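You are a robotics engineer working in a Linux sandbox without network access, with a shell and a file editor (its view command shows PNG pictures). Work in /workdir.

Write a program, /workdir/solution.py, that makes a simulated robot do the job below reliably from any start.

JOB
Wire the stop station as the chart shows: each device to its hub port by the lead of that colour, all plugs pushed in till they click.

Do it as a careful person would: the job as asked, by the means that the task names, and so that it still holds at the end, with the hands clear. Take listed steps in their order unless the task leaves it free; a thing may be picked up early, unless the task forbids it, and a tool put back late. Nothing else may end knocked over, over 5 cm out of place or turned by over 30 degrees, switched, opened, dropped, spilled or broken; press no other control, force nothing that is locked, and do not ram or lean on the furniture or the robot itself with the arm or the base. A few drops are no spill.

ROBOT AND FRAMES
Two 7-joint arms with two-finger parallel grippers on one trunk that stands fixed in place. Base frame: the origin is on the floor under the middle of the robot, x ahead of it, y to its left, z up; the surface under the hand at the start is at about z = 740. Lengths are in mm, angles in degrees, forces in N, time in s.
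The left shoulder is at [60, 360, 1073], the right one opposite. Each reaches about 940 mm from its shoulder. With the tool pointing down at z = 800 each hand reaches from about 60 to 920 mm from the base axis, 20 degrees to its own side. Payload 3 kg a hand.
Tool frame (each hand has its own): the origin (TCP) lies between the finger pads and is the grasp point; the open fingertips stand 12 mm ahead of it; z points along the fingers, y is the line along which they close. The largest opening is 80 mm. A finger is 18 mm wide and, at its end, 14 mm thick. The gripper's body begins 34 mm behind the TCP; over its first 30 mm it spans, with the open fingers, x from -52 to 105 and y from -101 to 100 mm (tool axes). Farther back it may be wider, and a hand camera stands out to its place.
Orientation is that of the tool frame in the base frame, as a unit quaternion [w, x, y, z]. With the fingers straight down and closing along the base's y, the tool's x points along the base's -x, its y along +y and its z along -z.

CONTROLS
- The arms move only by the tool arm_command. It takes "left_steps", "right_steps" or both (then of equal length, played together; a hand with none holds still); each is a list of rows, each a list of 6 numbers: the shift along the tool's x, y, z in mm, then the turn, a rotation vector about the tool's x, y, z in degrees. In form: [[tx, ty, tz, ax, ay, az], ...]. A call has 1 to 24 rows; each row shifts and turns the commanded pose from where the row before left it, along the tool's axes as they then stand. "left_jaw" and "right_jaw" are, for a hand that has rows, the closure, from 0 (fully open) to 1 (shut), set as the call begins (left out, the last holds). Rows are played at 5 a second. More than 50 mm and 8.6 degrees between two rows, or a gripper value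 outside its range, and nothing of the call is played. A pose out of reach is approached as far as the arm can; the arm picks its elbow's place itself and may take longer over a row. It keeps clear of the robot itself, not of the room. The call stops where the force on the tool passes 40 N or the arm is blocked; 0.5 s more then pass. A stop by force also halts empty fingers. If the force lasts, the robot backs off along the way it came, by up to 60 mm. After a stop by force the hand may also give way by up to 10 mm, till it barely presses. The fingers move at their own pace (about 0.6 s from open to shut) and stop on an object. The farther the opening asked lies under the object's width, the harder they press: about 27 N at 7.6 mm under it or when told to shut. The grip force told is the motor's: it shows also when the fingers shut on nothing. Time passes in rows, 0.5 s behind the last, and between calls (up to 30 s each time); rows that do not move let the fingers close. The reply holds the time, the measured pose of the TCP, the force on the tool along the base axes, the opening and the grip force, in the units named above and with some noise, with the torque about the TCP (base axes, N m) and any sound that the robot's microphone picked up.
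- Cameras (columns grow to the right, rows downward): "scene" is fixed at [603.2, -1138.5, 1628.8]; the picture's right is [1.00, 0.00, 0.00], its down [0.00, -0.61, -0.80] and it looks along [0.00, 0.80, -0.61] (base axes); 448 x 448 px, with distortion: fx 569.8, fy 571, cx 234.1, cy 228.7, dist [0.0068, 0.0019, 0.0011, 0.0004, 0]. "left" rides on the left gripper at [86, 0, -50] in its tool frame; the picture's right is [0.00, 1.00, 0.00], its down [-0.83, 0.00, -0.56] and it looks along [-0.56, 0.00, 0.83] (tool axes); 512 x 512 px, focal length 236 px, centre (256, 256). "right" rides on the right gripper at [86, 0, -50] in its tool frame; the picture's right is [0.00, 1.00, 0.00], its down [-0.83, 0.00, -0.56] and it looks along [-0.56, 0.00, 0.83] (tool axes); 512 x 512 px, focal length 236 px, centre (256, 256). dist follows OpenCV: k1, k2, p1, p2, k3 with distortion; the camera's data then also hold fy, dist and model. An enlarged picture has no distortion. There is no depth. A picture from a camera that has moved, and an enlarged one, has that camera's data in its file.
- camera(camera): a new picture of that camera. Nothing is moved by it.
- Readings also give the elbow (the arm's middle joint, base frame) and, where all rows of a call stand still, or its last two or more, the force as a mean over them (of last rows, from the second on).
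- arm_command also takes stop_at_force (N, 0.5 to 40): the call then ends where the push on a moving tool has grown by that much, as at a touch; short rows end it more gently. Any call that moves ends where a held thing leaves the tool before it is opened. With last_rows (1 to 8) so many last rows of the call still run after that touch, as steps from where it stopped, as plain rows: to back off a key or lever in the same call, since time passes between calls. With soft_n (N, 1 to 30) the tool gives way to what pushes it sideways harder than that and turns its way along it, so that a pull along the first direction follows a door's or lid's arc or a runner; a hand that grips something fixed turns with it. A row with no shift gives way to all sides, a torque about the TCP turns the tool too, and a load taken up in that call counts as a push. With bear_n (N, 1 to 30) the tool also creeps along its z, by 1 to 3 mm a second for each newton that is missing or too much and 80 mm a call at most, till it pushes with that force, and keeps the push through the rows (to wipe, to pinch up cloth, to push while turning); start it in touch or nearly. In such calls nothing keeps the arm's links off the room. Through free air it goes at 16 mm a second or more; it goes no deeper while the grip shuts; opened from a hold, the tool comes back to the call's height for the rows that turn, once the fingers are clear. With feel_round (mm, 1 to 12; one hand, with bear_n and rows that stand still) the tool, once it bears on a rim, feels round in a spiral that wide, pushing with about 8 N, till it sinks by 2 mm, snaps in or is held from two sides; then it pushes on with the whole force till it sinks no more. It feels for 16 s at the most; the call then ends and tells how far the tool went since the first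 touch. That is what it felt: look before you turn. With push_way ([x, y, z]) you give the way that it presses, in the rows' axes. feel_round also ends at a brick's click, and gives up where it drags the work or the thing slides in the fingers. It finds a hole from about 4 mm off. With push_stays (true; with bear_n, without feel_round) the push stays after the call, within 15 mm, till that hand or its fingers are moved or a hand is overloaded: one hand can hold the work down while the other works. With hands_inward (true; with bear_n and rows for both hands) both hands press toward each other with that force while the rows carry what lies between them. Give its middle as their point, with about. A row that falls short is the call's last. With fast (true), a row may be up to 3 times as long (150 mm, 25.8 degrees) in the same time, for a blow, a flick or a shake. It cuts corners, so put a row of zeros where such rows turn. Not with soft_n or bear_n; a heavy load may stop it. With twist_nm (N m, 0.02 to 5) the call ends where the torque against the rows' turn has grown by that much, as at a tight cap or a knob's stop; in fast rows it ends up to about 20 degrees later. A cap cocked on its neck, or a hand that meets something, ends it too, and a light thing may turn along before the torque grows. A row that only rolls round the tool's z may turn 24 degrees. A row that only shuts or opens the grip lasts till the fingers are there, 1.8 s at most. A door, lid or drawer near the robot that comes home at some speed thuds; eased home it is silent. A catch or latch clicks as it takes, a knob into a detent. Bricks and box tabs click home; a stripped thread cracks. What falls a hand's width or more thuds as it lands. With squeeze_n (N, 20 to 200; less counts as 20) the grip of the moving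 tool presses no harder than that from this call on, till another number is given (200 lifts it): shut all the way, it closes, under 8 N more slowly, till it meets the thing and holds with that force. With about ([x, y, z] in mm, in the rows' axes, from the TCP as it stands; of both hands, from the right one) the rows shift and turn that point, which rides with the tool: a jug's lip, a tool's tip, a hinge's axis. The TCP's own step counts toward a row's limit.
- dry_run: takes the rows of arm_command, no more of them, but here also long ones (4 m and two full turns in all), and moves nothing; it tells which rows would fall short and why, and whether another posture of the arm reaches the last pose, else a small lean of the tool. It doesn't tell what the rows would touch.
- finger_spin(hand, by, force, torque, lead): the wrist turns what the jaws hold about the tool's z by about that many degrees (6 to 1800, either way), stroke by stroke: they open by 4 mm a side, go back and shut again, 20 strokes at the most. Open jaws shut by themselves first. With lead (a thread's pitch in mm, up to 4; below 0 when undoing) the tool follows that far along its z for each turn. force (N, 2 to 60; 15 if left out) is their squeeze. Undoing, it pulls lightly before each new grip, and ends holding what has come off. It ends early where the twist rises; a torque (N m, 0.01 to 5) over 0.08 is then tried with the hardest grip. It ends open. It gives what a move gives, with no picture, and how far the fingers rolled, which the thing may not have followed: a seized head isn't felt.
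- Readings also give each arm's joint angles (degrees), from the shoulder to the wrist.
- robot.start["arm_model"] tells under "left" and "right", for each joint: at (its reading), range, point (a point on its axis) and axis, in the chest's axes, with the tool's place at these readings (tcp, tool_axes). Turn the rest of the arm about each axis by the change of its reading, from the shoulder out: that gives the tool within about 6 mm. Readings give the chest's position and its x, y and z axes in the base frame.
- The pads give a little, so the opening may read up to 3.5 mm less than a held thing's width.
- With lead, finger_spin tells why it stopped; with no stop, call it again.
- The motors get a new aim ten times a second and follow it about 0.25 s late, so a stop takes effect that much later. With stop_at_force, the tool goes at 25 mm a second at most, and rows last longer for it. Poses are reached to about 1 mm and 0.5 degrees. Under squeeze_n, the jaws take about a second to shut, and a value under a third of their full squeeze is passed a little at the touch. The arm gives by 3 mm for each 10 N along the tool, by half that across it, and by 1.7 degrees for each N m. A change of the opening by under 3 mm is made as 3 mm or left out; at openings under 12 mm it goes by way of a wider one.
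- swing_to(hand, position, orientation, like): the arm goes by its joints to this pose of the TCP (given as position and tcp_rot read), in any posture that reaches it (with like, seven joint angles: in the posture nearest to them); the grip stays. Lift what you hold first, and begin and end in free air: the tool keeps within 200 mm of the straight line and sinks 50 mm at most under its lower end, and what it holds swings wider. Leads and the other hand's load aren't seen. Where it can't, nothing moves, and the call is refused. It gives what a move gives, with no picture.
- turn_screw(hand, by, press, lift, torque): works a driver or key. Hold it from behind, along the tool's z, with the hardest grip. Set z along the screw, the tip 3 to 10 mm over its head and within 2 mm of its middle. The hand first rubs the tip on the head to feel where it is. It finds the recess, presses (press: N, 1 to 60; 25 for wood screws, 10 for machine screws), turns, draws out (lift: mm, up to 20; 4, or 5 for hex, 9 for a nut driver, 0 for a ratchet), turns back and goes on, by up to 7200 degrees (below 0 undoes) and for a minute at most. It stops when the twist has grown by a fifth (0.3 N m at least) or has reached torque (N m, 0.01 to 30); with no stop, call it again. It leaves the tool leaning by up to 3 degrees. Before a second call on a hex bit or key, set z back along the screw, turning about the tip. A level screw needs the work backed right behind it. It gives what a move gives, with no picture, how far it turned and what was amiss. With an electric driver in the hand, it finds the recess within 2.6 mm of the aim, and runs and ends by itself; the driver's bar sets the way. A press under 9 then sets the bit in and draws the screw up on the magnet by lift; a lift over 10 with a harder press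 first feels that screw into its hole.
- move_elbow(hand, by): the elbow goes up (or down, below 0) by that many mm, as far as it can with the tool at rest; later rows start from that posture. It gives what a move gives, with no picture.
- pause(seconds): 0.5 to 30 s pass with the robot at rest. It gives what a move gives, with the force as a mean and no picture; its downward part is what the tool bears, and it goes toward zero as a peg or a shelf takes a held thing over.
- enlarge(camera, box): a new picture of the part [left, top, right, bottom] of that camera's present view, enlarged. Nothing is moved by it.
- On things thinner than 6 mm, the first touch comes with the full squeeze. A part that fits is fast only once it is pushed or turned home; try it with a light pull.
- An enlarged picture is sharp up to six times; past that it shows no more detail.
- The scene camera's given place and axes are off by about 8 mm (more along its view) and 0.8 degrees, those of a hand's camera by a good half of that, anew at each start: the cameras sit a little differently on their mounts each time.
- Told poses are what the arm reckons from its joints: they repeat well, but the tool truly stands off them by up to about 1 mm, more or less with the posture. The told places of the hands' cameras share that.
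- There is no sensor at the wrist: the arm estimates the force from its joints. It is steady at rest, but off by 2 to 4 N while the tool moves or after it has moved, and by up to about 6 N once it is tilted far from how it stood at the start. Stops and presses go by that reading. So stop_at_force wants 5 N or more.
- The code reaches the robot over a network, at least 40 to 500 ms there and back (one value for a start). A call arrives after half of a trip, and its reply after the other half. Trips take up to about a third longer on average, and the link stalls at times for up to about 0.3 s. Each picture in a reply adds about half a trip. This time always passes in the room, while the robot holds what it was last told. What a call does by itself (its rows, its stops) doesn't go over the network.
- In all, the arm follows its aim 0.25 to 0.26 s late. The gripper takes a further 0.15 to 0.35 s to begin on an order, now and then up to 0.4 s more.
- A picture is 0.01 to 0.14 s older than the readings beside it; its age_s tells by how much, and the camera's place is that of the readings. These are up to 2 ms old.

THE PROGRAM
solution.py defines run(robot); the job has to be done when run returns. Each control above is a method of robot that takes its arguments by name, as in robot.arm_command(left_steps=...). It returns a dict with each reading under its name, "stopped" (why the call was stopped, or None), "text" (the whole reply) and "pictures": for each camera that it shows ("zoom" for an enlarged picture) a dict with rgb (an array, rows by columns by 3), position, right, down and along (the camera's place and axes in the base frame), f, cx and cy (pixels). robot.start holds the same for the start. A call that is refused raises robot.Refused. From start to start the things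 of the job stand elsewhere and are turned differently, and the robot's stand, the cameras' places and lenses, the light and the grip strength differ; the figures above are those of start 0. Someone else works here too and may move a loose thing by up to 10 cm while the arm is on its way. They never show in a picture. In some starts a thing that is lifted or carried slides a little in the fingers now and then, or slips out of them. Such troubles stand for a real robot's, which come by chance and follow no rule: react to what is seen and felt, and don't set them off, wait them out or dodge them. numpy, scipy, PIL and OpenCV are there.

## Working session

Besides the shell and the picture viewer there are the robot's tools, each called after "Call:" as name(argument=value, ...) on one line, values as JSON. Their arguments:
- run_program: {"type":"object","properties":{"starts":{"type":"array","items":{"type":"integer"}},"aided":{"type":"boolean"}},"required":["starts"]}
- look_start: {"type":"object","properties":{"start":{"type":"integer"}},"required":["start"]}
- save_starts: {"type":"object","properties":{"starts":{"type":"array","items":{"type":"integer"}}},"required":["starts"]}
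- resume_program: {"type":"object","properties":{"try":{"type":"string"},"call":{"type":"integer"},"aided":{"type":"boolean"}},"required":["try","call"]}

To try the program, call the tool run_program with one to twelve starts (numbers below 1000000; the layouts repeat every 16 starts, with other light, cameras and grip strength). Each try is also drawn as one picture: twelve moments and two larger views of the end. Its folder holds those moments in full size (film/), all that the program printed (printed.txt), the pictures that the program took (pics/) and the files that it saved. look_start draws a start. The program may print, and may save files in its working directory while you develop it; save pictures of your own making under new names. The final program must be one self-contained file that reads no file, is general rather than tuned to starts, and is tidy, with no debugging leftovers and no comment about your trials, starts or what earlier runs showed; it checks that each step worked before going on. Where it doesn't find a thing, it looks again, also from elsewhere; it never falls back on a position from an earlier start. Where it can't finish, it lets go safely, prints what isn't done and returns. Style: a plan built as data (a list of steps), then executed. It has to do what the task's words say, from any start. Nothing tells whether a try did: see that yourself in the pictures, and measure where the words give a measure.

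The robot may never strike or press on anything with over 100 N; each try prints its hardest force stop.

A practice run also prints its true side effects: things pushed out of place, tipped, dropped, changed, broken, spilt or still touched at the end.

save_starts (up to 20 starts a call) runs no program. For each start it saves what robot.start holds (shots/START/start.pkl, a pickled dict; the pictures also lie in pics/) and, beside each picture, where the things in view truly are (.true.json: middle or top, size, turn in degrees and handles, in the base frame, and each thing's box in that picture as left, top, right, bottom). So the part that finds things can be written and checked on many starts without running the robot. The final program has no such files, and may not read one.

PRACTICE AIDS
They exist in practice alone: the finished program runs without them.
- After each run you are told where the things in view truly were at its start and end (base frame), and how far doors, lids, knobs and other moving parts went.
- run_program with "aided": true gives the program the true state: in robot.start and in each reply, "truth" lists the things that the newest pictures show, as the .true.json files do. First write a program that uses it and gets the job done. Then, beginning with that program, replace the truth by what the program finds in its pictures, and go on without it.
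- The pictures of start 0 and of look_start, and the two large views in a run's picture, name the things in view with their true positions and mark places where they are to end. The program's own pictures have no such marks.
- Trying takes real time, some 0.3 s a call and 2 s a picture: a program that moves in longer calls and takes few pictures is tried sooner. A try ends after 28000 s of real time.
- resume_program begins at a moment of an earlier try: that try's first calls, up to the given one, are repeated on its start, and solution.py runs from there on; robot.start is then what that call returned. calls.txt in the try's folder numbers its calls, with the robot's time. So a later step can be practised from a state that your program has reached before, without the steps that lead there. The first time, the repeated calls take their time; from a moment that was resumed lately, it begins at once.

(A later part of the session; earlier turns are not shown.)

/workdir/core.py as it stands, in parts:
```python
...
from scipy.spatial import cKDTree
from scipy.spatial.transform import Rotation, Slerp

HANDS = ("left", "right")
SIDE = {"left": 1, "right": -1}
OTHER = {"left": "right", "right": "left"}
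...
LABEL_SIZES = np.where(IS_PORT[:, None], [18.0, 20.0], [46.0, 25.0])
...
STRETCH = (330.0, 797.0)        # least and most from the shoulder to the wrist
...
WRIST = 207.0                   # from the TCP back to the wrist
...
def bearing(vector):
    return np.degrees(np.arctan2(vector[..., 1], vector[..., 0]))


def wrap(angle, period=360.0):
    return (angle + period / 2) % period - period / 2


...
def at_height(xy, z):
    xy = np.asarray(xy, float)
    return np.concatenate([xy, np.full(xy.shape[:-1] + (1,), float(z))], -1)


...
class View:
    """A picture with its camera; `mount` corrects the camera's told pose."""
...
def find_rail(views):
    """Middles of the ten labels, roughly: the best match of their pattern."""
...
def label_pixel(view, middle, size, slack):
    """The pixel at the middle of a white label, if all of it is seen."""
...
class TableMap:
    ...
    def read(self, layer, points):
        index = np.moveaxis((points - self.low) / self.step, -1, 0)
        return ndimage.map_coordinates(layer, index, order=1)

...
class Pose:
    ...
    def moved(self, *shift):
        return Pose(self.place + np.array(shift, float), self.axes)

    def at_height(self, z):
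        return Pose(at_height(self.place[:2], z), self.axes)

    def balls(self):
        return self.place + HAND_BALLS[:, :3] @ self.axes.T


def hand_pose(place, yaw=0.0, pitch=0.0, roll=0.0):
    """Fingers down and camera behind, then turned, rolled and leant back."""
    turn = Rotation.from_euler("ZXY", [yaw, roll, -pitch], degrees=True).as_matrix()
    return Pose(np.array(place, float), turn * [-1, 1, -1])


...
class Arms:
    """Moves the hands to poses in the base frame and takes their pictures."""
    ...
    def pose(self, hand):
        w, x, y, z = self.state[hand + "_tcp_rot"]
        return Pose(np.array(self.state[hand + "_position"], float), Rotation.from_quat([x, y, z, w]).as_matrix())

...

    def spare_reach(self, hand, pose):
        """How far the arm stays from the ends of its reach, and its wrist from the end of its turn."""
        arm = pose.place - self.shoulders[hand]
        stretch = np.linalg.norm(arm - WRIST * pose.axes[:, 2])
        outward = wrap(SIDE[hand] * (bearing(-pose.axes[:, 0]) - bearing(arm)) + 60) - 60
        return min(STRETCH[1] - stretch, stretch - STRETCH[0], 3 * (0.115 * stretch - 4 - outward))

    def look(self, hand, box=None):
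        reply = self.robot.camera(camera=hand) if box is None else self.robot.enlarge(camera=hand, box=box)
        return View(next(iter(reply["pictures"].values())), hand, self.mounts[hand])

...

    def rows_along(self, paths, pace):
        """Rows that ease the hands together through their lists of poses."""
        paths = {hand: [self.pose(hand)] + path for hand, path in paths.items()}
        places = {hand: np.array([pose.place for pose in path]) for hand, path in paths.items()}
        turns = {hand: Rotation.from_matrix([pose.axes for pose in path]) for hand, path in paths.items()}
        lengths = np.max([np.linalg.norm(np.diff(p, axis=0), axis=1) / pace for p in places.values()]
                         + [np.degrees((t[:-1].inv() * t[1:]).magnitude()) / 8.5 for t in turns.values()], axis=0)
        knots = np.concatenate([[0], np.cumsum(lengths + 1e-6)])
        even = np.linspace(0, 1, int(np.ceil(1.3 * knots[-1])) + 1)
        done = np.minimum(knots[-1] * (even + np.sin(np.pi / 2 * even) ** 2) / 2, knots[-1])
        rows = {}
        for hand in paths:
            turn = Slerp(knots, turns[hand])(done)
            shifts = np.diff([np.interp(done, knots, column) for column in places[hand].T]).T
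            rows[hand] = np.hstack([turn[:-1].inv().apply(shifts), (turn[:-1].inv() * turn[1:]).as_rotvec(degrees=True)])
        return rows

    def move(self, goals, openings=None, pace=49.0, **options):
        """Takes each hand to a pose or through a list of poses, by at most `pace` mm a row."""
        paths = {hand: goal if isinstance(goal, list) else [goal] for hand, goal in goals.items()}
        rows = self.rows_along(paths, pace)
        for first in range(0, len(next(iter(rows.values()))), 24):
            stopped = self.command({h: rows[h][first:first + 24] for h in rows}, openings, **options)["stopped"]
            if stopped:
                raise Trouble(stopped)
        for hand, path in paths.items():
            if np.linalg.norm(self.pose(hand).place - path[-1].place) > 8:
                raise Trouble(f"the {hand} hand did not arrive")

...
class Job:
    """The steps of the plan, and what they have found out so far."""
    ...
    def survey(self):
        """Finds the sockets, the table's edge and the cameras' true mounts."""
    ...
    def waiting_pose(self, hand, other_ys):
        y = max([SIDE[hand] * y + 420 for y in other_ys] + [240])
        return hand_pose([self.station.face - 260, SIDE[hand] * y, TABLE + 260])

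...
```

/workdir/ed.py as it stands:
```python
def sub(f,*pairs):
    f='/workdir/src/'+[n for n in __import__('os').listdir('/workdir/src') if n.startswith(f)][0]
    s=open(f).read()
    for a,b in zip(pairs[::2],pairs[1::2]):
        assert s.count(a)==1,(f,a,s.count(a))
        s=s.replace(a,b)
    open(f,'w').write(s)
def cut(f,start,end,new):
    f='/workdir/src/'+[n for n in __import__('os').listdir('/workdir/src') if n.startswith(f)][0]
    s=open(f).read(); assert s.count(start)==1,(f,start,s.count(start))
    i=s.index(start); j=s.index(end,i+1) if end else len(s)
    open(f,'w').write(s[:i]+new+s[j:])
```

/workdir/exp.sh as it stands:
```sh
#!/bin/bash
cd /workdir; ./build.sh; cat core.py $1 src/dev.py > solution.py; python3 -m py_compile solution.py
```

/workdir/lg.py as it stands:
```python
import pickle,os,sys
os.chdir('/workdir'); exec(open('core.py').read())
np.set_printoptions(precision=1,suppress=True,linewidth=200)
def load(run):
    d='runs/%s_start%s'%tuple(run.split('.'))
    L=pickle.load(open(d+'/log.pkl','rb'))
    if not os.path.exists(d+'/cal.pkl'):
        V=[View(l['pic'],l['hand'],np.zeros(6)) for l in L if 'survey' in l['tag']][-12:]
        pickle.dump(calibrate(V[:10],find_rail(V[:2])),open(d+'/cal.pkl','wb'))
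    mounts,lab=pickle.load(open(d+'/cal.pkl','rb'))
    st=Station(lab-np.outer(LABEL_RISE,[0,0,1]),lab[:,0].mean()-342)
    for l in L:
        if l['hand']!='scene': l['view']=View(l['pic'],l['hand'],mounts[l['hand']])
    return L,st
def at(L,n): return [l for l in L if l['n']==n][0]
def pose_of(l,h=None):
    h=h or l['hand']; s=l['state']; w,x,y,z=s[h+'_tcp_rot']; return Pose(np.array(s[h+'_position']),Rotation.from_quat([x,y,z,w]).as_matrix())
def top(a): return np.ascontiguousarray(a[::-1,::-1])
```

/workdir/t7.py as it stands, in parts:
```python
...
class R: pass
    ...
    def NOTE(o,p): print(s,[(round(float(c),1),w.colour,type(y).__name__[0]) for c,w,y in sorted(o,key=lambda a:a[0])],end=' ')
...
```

```bash
cd /workdir && python3 - <<'EOF'
from ed import *
sub('p0','from scipy.spatial.transform import Rotation, Slerp','from scipy.spatial.transform import Rotation')
sub('p4','''    def balls(self):''','''    def lean(self):
        """The shortest turn, as a vector in degrees, that brings fingers from straight down to these."""
        x, y, z = self.axes[:, 2]
        return np.array([y, -x, 0]) * np.degrees(np.arccos(np.clip(-z, -1, 1))) / max(np.hypot(x, y), 1e-9)

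    def yaw(self):
        return bearing(Rotation.from_rotvec(-self.lean(), degrees=True).apply(-self.axes[:, 0]))

    def balls(self):''')
cut('p5','    def spare_reach','    def look','''    def wrist_turn(self, hand, pose):
        """The way from the shoulder to a pose, and how far outward from it the hand is turned there."""
        way = bearing(pose.place - self.shoulders[hand])
        return way, wrap(SIDE[hand] * (pose.yaw() - way) + 80) - 80

    def spare_reach(self, hand, pose):
        """How far the arm stays from the ends of its reach, and its wrist from the ends of its turn."""
        stretch = np.linalg.norm(pose.place - self.shoulders[hand] - WRIST * pose.axes[:, 2])
        _, outward = self.wrist_turn(hand, pose)
        return min(STRETCH[1] - stretch, stretch - STRETCH[0], 3 * (0.115 * stretch - 4 - outward), 3 * (225 + outward))

''')
cut('p5','    def rows_along','    def move(','''    def rows_along(self, paths, pace):
        """Rows that ease the hands together through their lists of poses, the way round that the wrists can turn."""
        def coordinates(hand, pose):
            way, outward = self.wrist_turn(hand, pose)
            return [*pose.place, *pose.lean()[:2], way + SIDE[hand] * outward]

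        knots = np.array([[coordinates(hand, pose) for pose in [self.pose(hand)] + path] for hand, path in paths.items()])
        legs = np.diff(knots, axis=1)
        lengths = np.maximum(np.linalg.norm(legs[..., :3], axis=-1) / pace, np.linalg.norm(legs[..., 3:], axis=-1) / 8)
        marks = np.concatenate([[0], np.cumsum(lengths.max(0) + 1e-6)])
        even = np.linspace(0, 1, int(np.ceil(1.3 * marks[-1])) + 1)
        done = marks[-1] * (even + np.sin(np.pi / 2 * even) ** 2) / 2
        rows = {}
        for hand, columns in zip(paths, knots.swapaxes(1, 2)):
            track = np.transpose([np.interp(done, marks, column) for column in columns])
            turn = (Rotation.from_rotvec(at_height(track[:, 3:5], 0), degrees=True)
                    * Rotation.from_euler("ZY", np.column_stack([track[:, 5], np.full(len(done), 180)]), degrees=True))
            rows[hand] = np.hstack([turn[:-1].inv().apply(np.diff(track[:, :3], axis=0)),
                                    (turn[:-1].inv() * turn[1:]).as_rotvec(degrees=True)])
        return rows

''')
EOF
cat > e11.py <<'EOF'

def run(robot):
    job = Job(robot); arms = job.arms
    NOTE("survey"); job.survey()
    for hand, idx in (("left", (0, 3)), ("right", (7, 9))):
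        arms.move({OTHER[hand]: job.waiting_pose(OTHER[hand], [0])})
        for i in idx:
            x, y, z = job.station.sockets[i]
            for lean in (12, 20, 28):
                arms.move({hand: hand_pose([x - 25, y, 850], 180, -lean)}, {hand: 15})
                try:
                    arms.move({hand: hand_pose([x - 25, y, 770], 180, -lean)}, pace=4.0, stop_at_force=7)
                except Trouble as t:
                    pass
                print(i, lean, arms.pose(hand).place[2], arms.state[hand + "_joint angles"][4:])
                if lean == 20 and i in (0, 7):
                    arms.robot.camera(camera="scene"); arms.look(hand)
                arms.move({hand: arms.pose(hand).at_height(855)})
        for lean in (20, 28):
            y = job.station.sockets[idx[0], 1]
            arms.move({hand: [hand_pose([x - 160, y, 850], 180, -lean), hand_pose([x - 160, y, 775], 180, -lean)]})
            try:
                arms.move({hand: hand_pose([x - 30, y, 775], 180, -lean)}, pace=4.0, stop_at_force=7)
            except Trouble as t:
                pass
            print("fwd", lean, arms.pose(hand).place[0] - x)
            arms.move({hand: [arms.pose(hand).moved(-30, 0, 0), arms.pose(hand).moved(-30, 0, 90)]})
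        arms.move({hand: job.waiting_pose(hand, [0])})
EOF
./exp.sh e11.py; cat > t19.py <<'EOF'
exec(open('lg.py').read())
import pickle
class R: start=pickle.load(open('shots/0/start.pkl','rb'))
a=Arms(R); rng=np.random.default_rng(0); worst=np.zeros(4)
for k in range(300):
    h=HANDS[k%2]; path=[hand_pose([rng.uniform(400,700),rng.uniform(-300,300),900],rng.uniform(-180,180),rng.uniform(-50,50),rng.uniform(-30,30)) for _ in range(2)]
    rows=a.rows_along({h:path},49.)[h]; p=a.pose(h)
    for r in rows: p=Pose(p.place+p.axes@r[:3],p.axes@Rotation.from_rotvec(r[3:],degrees=True).as_matrix())
    worst=np.maximum(worst,[np.abs(p.place-path[-1].place).max(),np.abs(p.axes-path[-1].axes).max(),np.linalg.norm(rows[:,:3],axis=1).max(),np.linalg.norm(rows[:,3:],axis=1).max()])
print(worst.tolist())
L,st=None,None
L=pickle.load(open('runs/021_start35/log.pkl','rb')); V=[View(l['pic'],l['hand'],np.zeros(6)) for l in L[:10]]
lab=find_rail(V[:2]); print(lab[4])
for v in V: print(v.hand,[i for i in range(10) if label_pixel(v,lab[i],LABEL_SIZES[i],10) is not None])
EOF
python3 t19.py
```

```text
[1.1141310096718371e-11, 5.159761506945415e-14, 48.22791565234069, 8.68952746394239]
[744. -10. 812.]
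left [0, 2, 3, 4, 5, 6]
right []
left [0, 2, 3, 4, 5, 6, 7]
right [2, 3, 4, 5, 6, 7, 8]
left [0, 1, 2, 3, 4]
right [8]
left [0, 2, 4]
right [5, 7]
left [0, 1, 3]
right [8]
```

Call:
run_program(starts=[1], aided=true)

```text
start 1: the program ran to its end; ended at 224 s after 98 calls; force stops 0; side effects: none; picture: runs/024_start1/film.png
truly, at the start (base frame, mm): yellow lead middle [452.0, -189.0, 743.0]; yellow plug middle [544.0, -111.0, 747.0], turned -62.0 degrees; yellow plug middle [569.0, -157.0, 747.0], turned -62.0 degrees; green lead middle [598.0, 397.0, 743.0]; green plug middle [716.0, 373.0, 747.0], turned -114.0 degrees; green plug middle [695.0, 325.0, 747.0], turned -114.0 degrees; red lead middle [576.0, -282.0, 743.0]; red plug middle [688.0, -237.0, 747.0], turned -81.0 degrees; red plug middle [697.0, -289.0, 747.0], turned -81.0 degrees; blue lead middle [510.0, 27.0, 743.0]; blue plug middle [620.0, 77.0, 747.0], turned -78.0 degrees; blue plug middle [630.0, 26.0, 747.0], turned -78.0 degrees; white lead middle [597.0, 246.0, 743.0]; white plug middle [716.0, 265.0, 747.0], turned -93.0 degrees; white plug middle [713.0, 213.0, 747.0], turned -93.0 degrees
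truly, at the end (base frame, mm): yellow lead middle [452.0, -189.0, 743.0]; yellow plug middle [544.0, -111.0, 747.0], turned -62.0 degrees; yellow plug middle [569.0, -157.0, 747.0], turned -62.0 degrees; green lead middle [598.0, 397.0, 743.0]; red lead middle [576.0, -282.0, 743.0]; red plug middle [688.0, -237.0, 747.0], turned -81.0 degrees; red plug middle [697.0, -289.0, 747.0], turned -81.0 degrees; white lead middle [597.0, 246.0, 743.0]
0 12 770.4 [-90.3, 56.8, -128.0]
0 20 770.1 [-101.0, 50.4, -120.1]
0 28 770.3 [-113.0, 46.0, -111.5]
3 12 769.5 [-90.4, 62.0, -116.2]
3 20 770.1 [-99.0, 56.9, -109.0]
3 28 769.1 [-109.1, 52.8, -100.0]
fwd 20 -29.804903250693883
fwd 28 -29.304903250693883
7 12 769.3 [-91.1, 60.9, -118.6]
7 20 769.8 [-100.8, 55.5, -111.1]
7 28 770.2 [-111.3, 52.1, -102.2]
9 12 770.6 [-91.1, 56.9, -128.1]
9 20 770.5 [-100.6, 50.6, -121.1]
9 28 770.1 [-112.8, 45.5, -111.8]
fwd 20 -30.297091523004042
fwd 28 -29.59709152300411
```

```bash
cd /workdir && wc -l src/*.py && cat build.sh exp.sh ed.py && cat src/p0_head.py
```

```text
   78 src/dev.py
  148 src/p0_head.py
  109 src/p1_rail.py
  117 src/p2_chart.py
  192 src/p3_leads.py
  313 src/p4_station.py
  117 src/p5_arms.py
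  354 src/p6_job.py
 1428 total
#!/bin/bash
cd /workdir
cat src/p[0-9]_*.py > core.py
if [ "$1" = final ]; then grep -v '^ *NOTE(' core.py > solution.py; else cat core.py src/dev.py > solution.py; fi
python3 -m py_compile solution.py
#!/bin/bash
cd /workdir; ./build.sh; cat core.py $1 src/dev.py > solution.py; python3 -m py_compile solution.py
def sub(f,*pairs):
    f='/workdir/src/'+[n for n in __import__('os').listdir('/workdir/src') if n.startswith(f)][0]
    s=open(f).read()
    for a,b in zip(pairs[::2],pairs[1::2]):
        assert s.count(a)==1,(f,a,s.count(a))
        s=s.replace(a,b)
    open(f,'w').write(s)
def cut(f,start,end,new):
    f='/workdir/src/'+[n for n in __import__('os').listdir('/workdir/src') if n.startswith(f)][0]
    s=open(f).read(); assert s.count(start)==1,(f,start,s.count(start))
    i=s.index(start); j=s.index(end,i+1) if end else len(s)
    open(f,'w').write(s[:i]+new+s[j:])
"""Wires the stop station as its chart shows.

The hand cameras find the sockets by their labels and read the chart. Each lead
is drawn by its cord to a free spot, taken by one plug in each hand and pushed
home at both ends.
"""
from collections import Counter
from contextlib import suppress
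from dataclasses import dataclass, field
from itertools import product

import cv2
import numpy as np
from scipy import ndimage, optimize
from scipy.spatial import cKDTree
from scipy.spatial.transform import Rotation

HANDS = ("left", "right")
SIDE = {"left": 1, "right": -1}
OTHER = {"left": "right", "right": "left"}
COLOURS = ("red", "green", "blue", "yellow", "white")

# The bench and the parts, in mm.
TABLE = 740.0
SOCKET_HEIGHT = 45.0
SOCKET_OFFSETS = np.array([240.0, 165, 80, 40, 0, -40, -80, -165, -240, -315])
IS_PORT = np.abs(SOCKET_OFFSETS) < 100
LABEL_RISE = np.where(IS_PORT, 27.0, 28.2)      # from a socket up to the middle of its label
LABEL_SIZES = np.where(IS_PORT[:, None], [18.0, 20.0], [46.0, 25.0])
HOUSING_RISE = np.where(IS_PORT, 43.0, 59.0)    # from a socket up to where a hand's brow clears its housing
PLUG_RADIUS = 7.5
PLUG_HALF = 30.0
BODY_FRONT, NUT_FRONT = 10.0, 19.0              # along a plug, from its middle
PLUG_PROFILE = ([-30.1, -30, -19.1, -19, 19, 19.1, 29.5, 29.6], [2.5, 3.5, 4.5, 7.5, 7.5, 5, 5, 0])
# A held plug's edges as its hand's camera sees them: along it, radius, degrees to each side of the top.
PLUG_RINGS = ((-29.7, 2.5, 75), (-18.5, 7.5, 135), (10.0, 7.2, 50), (19.0, 7.4, 50))
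CORD_RADIUS = 2.5
CORD_LENGTH = 375.0
CORD_STEP = 5.0

# A lead's colour as a multiple of the table's, and how well a plug must match its pattern.
TINTS = {"red": (1.57, 0.25, 0.20), "green": (0.33, 1.23, 0.52),
         "blue": (0.25, 0.67, 1.44), "yellow": (1.95, 1.47, 0.19)}
PLUG_MATCH = 0.62

# Cells of a chart's row: left and right in lengths of its bar, top and bottom in rows.
NAME_BOX, DIGIT_BOX = (-0.83, 0.01, -0.6, 0.14), (1.04, 1.28, -0.7, 0.26)

# The hands.
FINGER_LINE = 0.29              # tangent of the angle from a hand camera's axis to the fingertips
CORD_GRIP = TABLE + 13.4        # height of the TCP with the fingertips just off the table
PITCH = 20.0                    # a hand leans back by this much to hold a level plug
ASIDE_ROLL = 22.0               # and outward by this much to make room for the other hand
PLUG_IN_HAND = np.array([9.0, 0.0, -8.0])       # the plug's middle from the TCP: ahead, left, up
PLUG_BOX = [186, 275, 326, 415]                 # the part of a hand's picture that shows its plug
BROW = np.array([-35.0, 0.0, -45.0])            # the point of a hand that comes nearest to a housing
HANDS_APART = 245.0             # the least distance of two upright hands side by side
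STRETCH = (330.0, 797.0)        # least and most from the shoulder to the wrist
ELBOW_OUT = [-76, 47, 104, 129, -48, 73, 52]    # a posture that keeps the wrists bent and apart
WRIST = 207.0                   # from the TCP back to the wrist
WIDE_OPEN, PLUG_OPENING, CORD_OPENING, SHUT = 80.0, 29.0, 20.0, 0.0
HAND_BALLS = np.array([[0, y, z, 24] for y in (-80, -40, 0, 40, 80) for z in (-55, -85)]
                      + [[0, 0, z, 55] for z in (-135, -180, -225)] + [[95, 0, -62, 22], [-30, 0, -62, 22]], float)

PUSHES = ((24, 5), (28, 8), (30, 11))           # for each go at a socket: the force, and the width of the search

# Views of the rail: back from it, each hand's distance from its middle, height, yaw, pitch, roll.
OVERVIEWS = ((240, 20, 300), (200, -40, 280), (220, 70, 250))     # back from the rail, aside, height
SURVEY_POSES = ((185, 150, 170, -5, 30, 0), (100, 190, 160, -30, 0, 0),
                (60, 150, 105, 0, 15, 0), (110, 190, 125, 10, 25, 15))


class Trouble(Exception):
    """A step did not work out."""


def heading(yaw):
    return np.array([np.cos(np.radians(yaw)), np.sin(np.radians(yaw))])


def bearing(vector):
    return np.degrees(np.arctan2(vector[..., 1], vector[..., 0]))


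def wrap(angle, period=360.0):
    return (angle + period / 2) % period - period / 2


def turned(vectors, angle):
    return vectors @ np.array([heading(angle), heading(angle + 90)])


def at_height(xy, z):
    xy = np.asarray(xy, float)
    return np.concatenate([xy, np.full(xy.shape[:-1] + (1,), float(z))], -1)


def correlation(samples, pattern):
    samples = samples - samples.mean(-1, keepdims=True)
    pattern = pattern - pattern.mean()
    return samples @ pattern / (np.linalg.norm(samples, axis=-1) * np.linalg.norm(pattern) + 1e-6)


def point_tree(points):
    """For distances to these points on the table, of which there may be none."""
    return cKDTree(np.vstack([np.reshape(points, (-1, 2)), [[-1000, 0]]]))


# ---------------------------------------------------------------- pictures

class View:
    """A picture with its camera; `mount` corrects the camera's told pose."""

    def __init__(self, picture, hand, mount):
        self.rgb = np.asarray(picture["rgb"], np.float32)
        self.hand = hand
        self.focal = float(picture["f"])
        self.centre = np.array([picture["cx"], picture["cy"]], float) - 0.5
        self.told_place = np.array(picture["position"], float)
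        self.told_axes = np.array([picture[k] for k in ("right", "down", "along")], float)
        self.correct(mount)

    def correct(self, mount):
        self.place = self.told_place + mount[:3] @ self.told_axes
        self.axes = Rotation.from_rotvec(mount[3:], degrees=True).as_matrix() @ self.told_axes

    def project(self, points):
        local = (np.asarray(points, float) - self.place) @ self.axes.T
        return self.centre + self.focal * local[..., :2] / np.maximum(local[..., 2:], 1e-3)

    def rays(self, pixels):
        return at_height((np.asarray(pixels, float) - self.centre) / self.focal, 1.0) @ self.axes

    def clear_of_fingers(self, points):
        local = (points - self.place) @ self.axes.T
        return local[..., 1] < FINGER_LINE * local[..., 2]

    def sample(self, points, image=None):
        """The picture at a grid of points in space, and where it shows them."""
        pixels = self.project(points).astype(np.float32)
        shown = ((pixels > 1) & (pixels < len(self.rgb) - 2)).all(-1)
        image = self.rgb if image is None else image
        return cv2.remap(image, pixels, None, cv2.INTER_LINEAR), shown


def upright_grid(x, ys, zs):
    z, y = np.meshgrid(zs, ys, indexing="ij")
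    return np.stack([np.full_like(y, x), y, z], -1)
```

```bash
cd /workdir && cat src/p4_station.py
```

```text
# ---------------------------------------------------------------- poses and room

@dataclass
class Pose:
    place: np.ndarray
    axes: np.ndarray

    def moved(self, *shift):
        return Pose(self.place + np.array(shift, float), self.axes)

    def at_height(self, z):
        return Pose(at_height(self.place[:2], z), self.axes)

    def lean(self):
        """The shortest turn, as a vector in degrees, that brings fingers from straight down to these."""
        x, y, z = self.axes[:, 2]
        return np.array([y, -x, 0]) * np.degrees(np.arccos(np.clip(-z, -1, 1))) / max(np.hypot(x, y), 1e-9)

    def yaw(self):
        return bearing(Rotation.from_rotvec(-self.lean(), degrees=True).apply(-self.axes[:, 0]))

    def balls(self):
        return self.place + HAND_BALLS[:, :3] @ self.axes.T


def hand_pose(place, yaw=0.0, pitch=0.0, roll=0.0):
    """Fingers down and camera behind, then turned, rolled and leant back."""
    turn = Rotation.from_euler("ZXY", [yaw, roll, -pitch], degrees=True).as_matrix()
    return Pose(np.array(place, float), turn * [-1, 1, -1])


def hold_of(place, tilt=0.0, yaw=0.0):
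    """A plug's pose in the tool's frame, from where it sits ahead, left and up, and how its nose is raised."""
    level = hand_pose(place, 0, PITCH).axes.T
    return Pose(level @ place, level @ Rotation.from_euler("ZY", [yaw, -tilt], degrees=True).as_matrix())


USUAL_HOLD = hold_of(PLUG_IN_HAND)


def plug_pose(xy, z, yaw=0.0, roll=0.0, hold=USUAL_HOLD):
    """The pose of a hand whose plug lies level and has its middle there."""
    axes = Rotation.from_euler("ZX", [yaw, roll], degrees=True).as_matrix() @ hold.axes.T
    return Pose(at_height(xy, z) - axes @ hold.place, axes)


def find_hold(view, pose):
    """How the plug sits in the hand, from its edges in an enlarged picture."""
    rings = [(along, radius, angle) for along, radius, arc in PLUG_RINGS
             for angle in np.radians(np.arange(-arc, arc + 1, 25 / radius ** 0.5))]
    along, radius, angle = np.transpose(rings)
    level = pose.axes @ hand_pose([0, 0, 0], 0, PITCH).axes.T
    image = cv2.GaussianBlur(np.sqrt(view.rgb), (0, 0), 1.3)

    def match(holds, width):
        holds = np.atleast_2d(holds)
        turns = Rotation.from_euler("ZY", holds[:, [4, 3]] * [1, -1], degrees=True).as_matrix()
        sides = []
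        for size in (radius - width, radius + width):
            local = np.stack([along, size * np.sin(angle), size * np.cos(angle)])
            points = pose.place + (holds[:, None, :3] + (turns @ local).swapaxes(1, 2)) @ level.T
            sides.append(view.sample(points, image)[0])
        contrast = np.linalg.norm(sides[0] - sides[1], axis=-1)
        return (contrast / (contrast + 1)).mean(1)

    starts = []
    for tilt in np.arange(-14, 31, 2.0):
        shifts = np.array(list(product(range(-12, 13, 3), (-1, -0.5, 0, 0.5, 1), np.arange(-10, 7, 0.5))))
        holds = np.hstack([PLUG_IN_HAND + shifts, np.tile([tilt, 0], (len(shifts), 1))])
        scores = match(holds, 0.4)
        starts.append((scores.max(), *holds[scores.argmax()]))
    fits = [optimize.minimize(lambda hold: -match(hold, 0.2)[0], start, method="Nelder-Mead", options=dict(
        initial_simplex=start + np.vstack([np.zeros(5), np.diag([2, 0.3, 0.3, 1.5, 1.5])]), xatol=0.05, fatol=1e-4))
            for _, *start in sorted(starts)[-5:]]
    best = min(fits, key=lambda fit: fit.fun)
    NOTE("", best.x, -100 * best.fun)
    if -best.fun < 0.5:
        raise Trouble("the plug is not seen in the hand")
    return hold_of(best.x[:3], *best.x[3:])


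def gap_between(one, other):
    distances = np.linalg.norm(one.balls()[:, None] - other.balls(), axis=-1)
    return (distances - HAND_BALLS[:, 3] - HAND_BALLS[:, 3:]).min()


def finger_room(obstacles, place, yaw, opening):
    """How far the fingers, set down there, stay from all obstacles."""
    feet = [[ahead, aside] for ahead in (-4, 4) for aside in np.linspace(-1, 1, 5) * (opening / 2 + 8)]
    return obstacles.query(place + turned(np.array(feet), yaw))[0].min() - 6


@dataclass
class Station:
    sockets: np.ndarray
    edge: float                                     # x of the table's front edge
    wired: list = field(default_factory=list)

    @property
    def face(self):
        return self.sockets[:, 0].mean()

    @property
    def middle(self):
        return self.sockets[[0, -1], 1].mean()

    def beside(self, y, margin):
        return (y < self.sockets[0, 1] + margin) & (y > self.sockets[-1, 1] - margin)

    def hides(self, camera, cells):
        share = (self.face - camera[0]) / np.maximum(cells[..., 0] - camera[0], 1e-6)
        hit = camera + share[..., None] * (cells - camera)
        return (share < 1) & (hit[..., 2] > TABLE + 18) & self.beside(hit[..., 1], 70)

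    def depth_under(self, points, wires=None, margin=25.0):
        """How deep points lie under the bows of plugged leads; below 0 in front of them."""
        points = np.atleast_2d(points)
        depth = np.full(len(points), -1000.0)
        for wire in self.wired if wires is None else wires:
            ends = self.sockets[[wire.device, wire.port], 1]
            half = np.ptp(ends) / 2
            aside = np.maximum(np.abs(points[:, 1] - ends.mean()) - margin, 0) / half
            bow = 70 + (np.sqrt(max((CORD_LENGTH / 2) ** 2 - half ** 2, 900)) - 25) * (1 - aside ** 1.5)
            depth = np.maximum(depth, np.where(aside < 1, points[:, 0] - self.face + bow, -1000))
        return depth

    def room_for(self, pose):
        """How far a low hand's body stays from the rail and the plugs in it."""
        balls = pose.balls()
        room = np.where(self.beside(balls[:, 1], 100), self.face - balls[:, 0] - HAND_BALLS[:, 3], 1000)
        low = balls[balls[:, 2] - HAND_BALLS[:, 3] < TABLE + SOCKET_HEIGHT + 12]
        return min([room.min(), *(-self.depth_under(low, margin=35.0) + 70)])


# ---------------------------------------------------------------- choosing a way

@dataclass
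class Taking:
    """Which hand takes its plug first, and where it holds it for the other."""
    cost: float
    first: str
    plugs: dict
    aside: Pose


@dataclass
class Drag:
    """The pose at which a hand pinches a cord, and those through which it draws it."""
    cost: float
    hand: str
    path: list


class Planner:
    """Finds how one loose lead can be brought into both hands."""

    def __init__(self, arms, station, lead, own, clutter):
        self.arms, self.station, self.lead = arms, station, lead
        self.own, self.others = point_tree(own), point_tree(clutter)

    def crowding(self, points):
        """The length along each row of points, in cm, that comes close to another lead."""
        return (self.others.query(points, distance_upper_bound=10)[0] < 10).sum(-1) * CORD_STEP / 10

    def grips(self, hand, plug, partner=None, margin=0.0):
        """Poses in which the hand can take a plug, the straightest first."""
        if plug.place[0] < self.station.edge + 12 + 2 * margin or self.station.depth_under(plug.place)[0] > -margin:
            return
        for yaw in plug.yaw + np.array([0, 7, -7, 14, -14, 21, -21][:5 if margin >= 0 else 7]):
            pose = plug_pose(plug.place, TABLE + PLUG_RADIUS, yaw)
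            feet = pose.place[:2], yaw, PLUG_OPENING
            if (abs(yaw) < 70 - margin and self.arms.spare_reach(hand, pose) > 3 + margin
                    and finger_room(self.others, *feet) > margin / 2
                    and (partner is None or finger_room(point_tree(partner.points()), *feet) > PLUG_RADIUS)
                    and self.station.room_for(pose) > 8 + margin / 2):
                yield pose

    def aside_pose(self, first, other_grip, other_plug):
        """Where the first hand holds its plug so that the other has room, if anywhere."""
        side, yaw = SIDE[first], np.clip(other_plug.yaw, -35, 35)
        for (back, out), inward in product(((70, 175), (110, 165), (30, 190), (150, 155), (70, 215)), (0, 15, 30)):
            place = other_plug.place + turned(np.array([-back, side * out]), yaw)
            pose = plug_pose(place, TABLE + 40, yaw - side * inward, -side * ASIDE_ROLL)
            if (self.arms.spare_reach(first, pose) > 20 and self.station.room_for(pose) > 10
                    and self.station.depth_under(place)[0] < 20 and place[0] > self.station.edge - 40
                    and gap_between(pose, other_grip) > 12):
                return pose
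        return None

    def taking(self, plugs, margin=0.0):
        """The best way to take these two plugs where they lie, if there is one."""
        if not all(next(self.grips(hand, plugs[hand], plugs[OTHER[hand]], margin), None) for hand in HANDS):
            return None
        options = []
        for first, hand in OTHER.items():
            second, side = plugs[hand], SIDE[hand]
            swung = Plug(second.place + turned(np.array([11, -8 * side]), second.yaw), second.yaw + 14 * side)
            grip = next(self.grips(hand, swung, margin=margin / 2), None)
            aside = grip and self.aside_pose(first, grip, second)
            if aside:
                bend = second.place - 185 * heading(second.yaw)
                swept = np.linspace(bend, np.linspace(plugs[first].place, aside.place[:2], 4)[1:], 36, axis=1)
                rolled = second.place + 20 * side * heading(second.yaw + 90)
                tight = max(0, 12 - finger_room(self.others, rolled, second.yaw, PLUG_OPENING))
                far = max(0, 40 - self.arms.spare_reach(hand, grip)) + max(0, 25 - self.station.room_for(grip))
                near_edge = max(0, self.station.edge + 70 - second.place[0])
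                cost = 0.4 * self.crowding(swept).sum() + 0.15 * tight + 0.04 * far + 0.03 * near_edge
                options.append(Taking(cost, first, plugs, aside))
        return min(options, key=lambda option: option.cost, default=None)

    def cost_at(self, middle, yaw):
        """What it would cost to take a pair of plugs from about this place."""
        pair = {hand: Plug(middle + 26 * side * heading(yaw + 90), wrap(yaw)) for hand, side in SIDE.items()}
        cost = np.inf
        for margin, risk in ((6.0, 5.0), (18.0, 1.5), (32.0, 0.0)):
            taking = self.taking(pair, margin)
            if not taking:
                break
            cost = min(cost, taking.cost + risk)
        return cost

    def cord_grips(self, plug):
        """Spots where a plug's cord can be pinched, as (length from the plug, place, yaw, room)."""
        own = self.lead.points()
        for index in range(6, len(plug.cord) - 2):
            place, yaw = plug.cord[index], bearing(plug.cord[index - 2] - plug.cord[index + 2])
            offset = own - place
            apart = own[(np.abs(offset @ heading(yaw + 90)) > 9) & (np.linalg.norm(offset, axis=1) > 19)]
            room = min(finger_room(self.others, place, yaw, CORD_OPENING),
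                       finger_room(point_tree(apart), place, yaw, CORD_OPENING) + 3)
            if (room > 3 and place[0] > self.station.edge + 8 and self.station.depth_under(place)[0] < 60
                    and self.station.room_for(hand_pose(at_height(place, CORD_GRIP), yaw)) > 10):
                yield index * CORD_STEP, place, yaw, room

    def dragging(self, cost, places, yaws):
        """A drag through these places by the nearer hand, if that reaches them."""
        hand = "left" if places[0][1] + places[-1][1] > 0 else "right"
        easiest = np.mean(yaws) + 75 * SIDE[hand]
        path = [hand_pose(at_height(place, CORD_GRIP), yaw + wrap(easiest, 180) - easiest)
                for place, yaw in zip(places, yaws)]
        if all(self.arms.spare_reach(hand, pose) > 5 and self.station.room_for(pose) > 10 for pose in path):
            return Drag(cost, hand, path)
        return None

    def parting(self):
        """A drag that draws one plug away from the other."""
        middle, _ = self.lead.frame()
        options = []
        for plug in self.lead.plugs:
            outward = heading(plug.yaw + 90) * np.sign((plug.place - middle) @ heading(plug.yaw + 90))
            crowded = self.crowding(plug.points() + 45 * outward)
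            options += [self.dragging(3 + 0.02 * length + crowded, [place, place + 40 * outward], [yaw, yaw])
                        for length, place, yaw, _ in self.cord_grips(plug) if length < 130]
        return min(filter(None, options), key=lambda option: option.cost, default=None)

    def towing(self):
        """The best drag by the cord's middle that leaves both plugs fit to be taken."""
        grips = [(0.025 * abs(length - CORD_LENGTH / 2) + 0.3 * max(0, 10 - room)
                  + 0.05 * max(0, self.station.depth_under(place)[0]), length, *place, yaw)
                 for plug in self.lead.plugs for length, place, yaw, room in self.cord_grips(plug)]
        if not grips:
            return None
        grip_cost, length, *place, grip_yaw = min(grips)
        middle, yaw = self.lead.frame()
        slack = max(0, min(length, CORD_LENGTH - length) + 20 - np.linalg.norm(middle - place))
        hitches, turns = trailer_tracks(np.array(place), middle)
        points = self.lead.points()[::2] - place
        travels = np.linalg.norm(np.diff(hitches, axis=1), axis=2).sum(1)
        costs = 3 + grip_cost + 0.008 * travels + 0.02 * np.maximum(0, self.station.edge - hitches[:, -1, 0])
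        costs += 0.015 * np.abs(wrap(yaw + turns[:, -1])) + 0.015 * np.abs(turns[:, -1])
        for stage, weight in ((3, 0.6), (6, 0.6), (9, 0.6), (-1, 2.5)):
            costs += weight * self.crowding(np.array([hitch + turned(points, turn) for hitch, turn
                                                      in zip(hitches[:, stage], turns[:, stage])]))
        best = None
        for index in np.argsort(costs):
            bound, turn = best.cost if best else np.inf, turns[index, -1]
            if costs[index] > bound:
                break
            trail = middle - place + min(slack, travels[index] / 2) * heading(yaw)
            cost = costs[index] + self.cost_at(hitches[index, -1] + turned(trail, turn), yaw + turn)
            if cost < bound:
                best = self.dragging(cost, hitches[index], grip_yaw + turns[index]) or best
        return best

    def ways(self):
        """What can be done with the lead as it lies."""
        plugs = self.lead.plugs
        taking = self.taking(self.lead.by_hand()) if len(plugs) == 2 else None
        if not plugs or taking and taking.cost < 3:
            return [taking]
        close = len(plugs) == 2 and point_tree(plugs[0].points()).query(plugs[1].points())[0].min() < 38
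        return [taking, close and self.cost_at(*self.lead.frame()) < 12 and self.parting() or self.towing()]


def trailer_tracks(hitch, axle):
    """Ways to pull a hitch, and how a trailer turns along each of them."""
    tracks = []
    for way, length, back in product(range(0, 360, 15), range(0, 361, 45), (0, 50, 100)):
        if length or (back and not way):
            corner = hitch + length * heading(way)
            along = np.linspace(0, length + back, 13)
            tracks.append(corner - np.outer(np.maximum(length - along, 0), heading(way))
                          - np.outer(np.maximum(along - length, 0), [1, 0]))
    tracks, bar = np.array(tracks), np.linalg.norm(axle - hitch)
    yaws, axles, pulled = [], axle, np.ones(len(tracks), bool)
    for hitches in tracks.swapaxes(0, 1):
        pulled &= np.linalg.norm(axles - hitches, axis=1) > bar - 2
        yaws.append(bearing(axles - hitches))
        axles = hitches + bar * heading(yaws[-1]).T
    yaws = np.unwrap(yaws, period=360, axis=0).T
    return tracks[pulled], (yaws - yaws[:, :1])[pulled]
```

```bash
cd /workdir && cat src/p5_arms.py
```

```text
# ---------------------------------------------------------------- the arms

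class Arms:
    """Moves the hands to poses in the base frame and takes their pictures."""

    def __init__(self, robot):
        self.robot, self.state = robot, robot.start
        self.mounts = {hand: np.zeros(6) for hand in HANDS}
        self.shoulders = {hand: np.add(robot.start["chest position"], robot.start["arm_model"][hand]["point"][1])
                          for hand in HANDS}

    def pose(self, hand):
        w, x, y, z = self.state[hand + "_tcp_rot"]
        return Pose(np.array(self.state[hand + "_position"], float), Rotation.from_quat([x, y, z, w]).as_matrix())

    def width(self, hand):
        return self.state[hand + "_width"]

    def holds_plug(self, hand):
        return abs(self.width(hand) - 2 * PLUG_RADIUS) < 3.5

    def wrist_turn(self, hand, pose):
        """The way from the shoulder to a pose, and how far outward from it the hand is turned there."""
        way = bearing(pose.place - self.shoulders[hand])
        return way, wrap(SIDE[hand] * (pose.yaw() - way) + 80) - 80

    def spare_reach(self, hand, pose):
        """How far the arm stays from the ends of its reach, and its wrist from the ends of its turn."""
        stretch = np.linalg.norm(pose.place - self.shoulders[hand] - WRIST * pose.axes[:, 2])
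        _, outward = self.wrist_turn(hand, pose)
        return min(STRETCH[1] - stretch, stretch - STRETCH[0], 3 * (0.115 * stretch - 4 - outward), 3 * (225 + outward))

    def look(self, hand, box=None):
        reply = self.robot.camera(camera=hand) if box is None else self.robot.enlarge(camera=hand, box=box)
        return View(next(iter(reply["pictures"].values())), hand, self.mounts[hand])

    def call(self, control, **options):
        try:
            self.state = getattr(self.robot, control)(**options)
        except self.robot.Refused as refusal:
            raise Trouble(f"a move was refused: {refusal}") from refusal
        return self.state

    def command(self, rows, openings=None, **options):
        options.update({hand + "_steps": np.asarray(steps, float).tolist() for hand, steps in rows.items()})
        options.update({hand + "_jaw": 1 - opening / WIDE_OPEN for hand, opening in (openings or {}).items()})
        return self.call("arm_command", **options)

    def put_elbows_out(self):
        """Brings arms whose posture has drifted back to the usual one; the hands end where they are."""
        for hand in HANDS:
            if np.abs(np.subtract(self.state[hand + "_joint angles"], ELBOW_OUT)[[2, 4]]).max() > 14:
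                self.call("swing_to", hand=hand, position=self.state[hand + "_position"],
                          orientation=self.state[hand + "_tcp_rot"], like=ELBOW_OUT)

    def set_opening(self, hand, opening):
        self.command({hand: np.zeros((1, 6))}, {hand: opening})

    def rows_along(self, paths, pace):
        """Rows that ease the hands together through their lists of poses, the way round that the wrists can turn."""
        def coordinates(hand, pose):
            way, outward = self.wrist_turn(hand, pose)
            return [*pose.place, *pose.lean()[:2], way + SIDE[hand] * outward]

        knots = np.array([[coordinates(hand, pose) for pose in [self.pose(hand)] + path] for hand, path in paths.items()])
        legs = np.diff(knots, axis=1)
        lengths = np.maximum(np.linalg.norm(legs[..., :3], axis=-1) / pace, np.linalg.norm(legs[..., 3:], axis=-1) / 8)
        marks = np.concatenate([[0], np.cumsum(lengths.max(0) + 1e-6)])
        even = np.linspace(0, 1, int(np.ceil(1.3 * marks[-1])) + 1)
        done = marks[-1] * (even + np.sin(np.pi / 2 * even) ** 2) / 2
        rows = {}
        for hand, columns in zip(paths, knots.swapaxes(1, 2)):
            track = np.transpose([np.interp(done, marks, column) for column in columns])
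            turn = (Rotation.from_rotvec(at_height(track[:, 3:5], 0), degrees=True)
                    * Rotation.from_euler("ZY", np.column_stack([track[:, 5], np.full(len(done), 180)]), degrees=True))
            rows[hand] = np.hstack([turn[:-1].inv().apply(np.diff(track[:, :3], axis=0)),
                                    (turn[:-1].inv() * turn[1:]).as_rotvec(degrees=True)])
        return rows

    def move(self, goals, openings=None, pace=49.0, **options):
        """Takes each hand to a pose or through a list of poses, by at most `pace` mm a row."""
        paths = {hand: goal if isinstance(goal, list) else [goal] for hand, goal in goals.items()}
        rows = self.rows_along(paths, pace)
        for first in range(0, len(next(iter(rows.values()))), 24):
            stopped = self.command({h: rows[h][first:first + 24] for h in rows}, openings, **options)["stopped"]
            if stopped:
                raise Trouble(stopped)
        for hand, path in paths.items():
            if np.linalg.norm(self.pose(hand).place - path[-1].place) > 8:
                raise Trouble(f"the {hand} hand did not arrive")

    def rise(self, height):
        """Brings hands that are lower straight up to a height."""
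        poses = {hand: self.pose(hand) for hand in HANDS}
        goals = {hand: pose.moved(0, 0, height - pose.place[2]) for hand, pose in poses.items()
                 if pose.place[2] < height - 10}
        if goals:
            self.move(goals)

    def lower(self, hand, pose):
        """Brings the hand down to a pose, the last stretch gently."""
        self.move({hand: pose.moved(0, 0, 17)}, pace=20.0)
        self.move({hand: pose}, pace=3.0, stop_at_force=15)

    def put_down(self, hand, pose):
        """Lowers the hand till it is at a pose or meets something, and lets go."""
        with suppress(Trouble):
            self.move({hand: pose}, pace=4.0, stop_at_force=10)
        self.let_go(hand)

    def let_go(self, hand):
        """Opens the fingers a little and draws them back along their length."""
        self.set_opening(hand, max(PLUG_OPENING - 3, self.width(hand)))
        pose = self.pose(hand)
        self.move({hand: pose.moved(*(-70 * pose.axes[:, 2]))}, pace=30.0)
```

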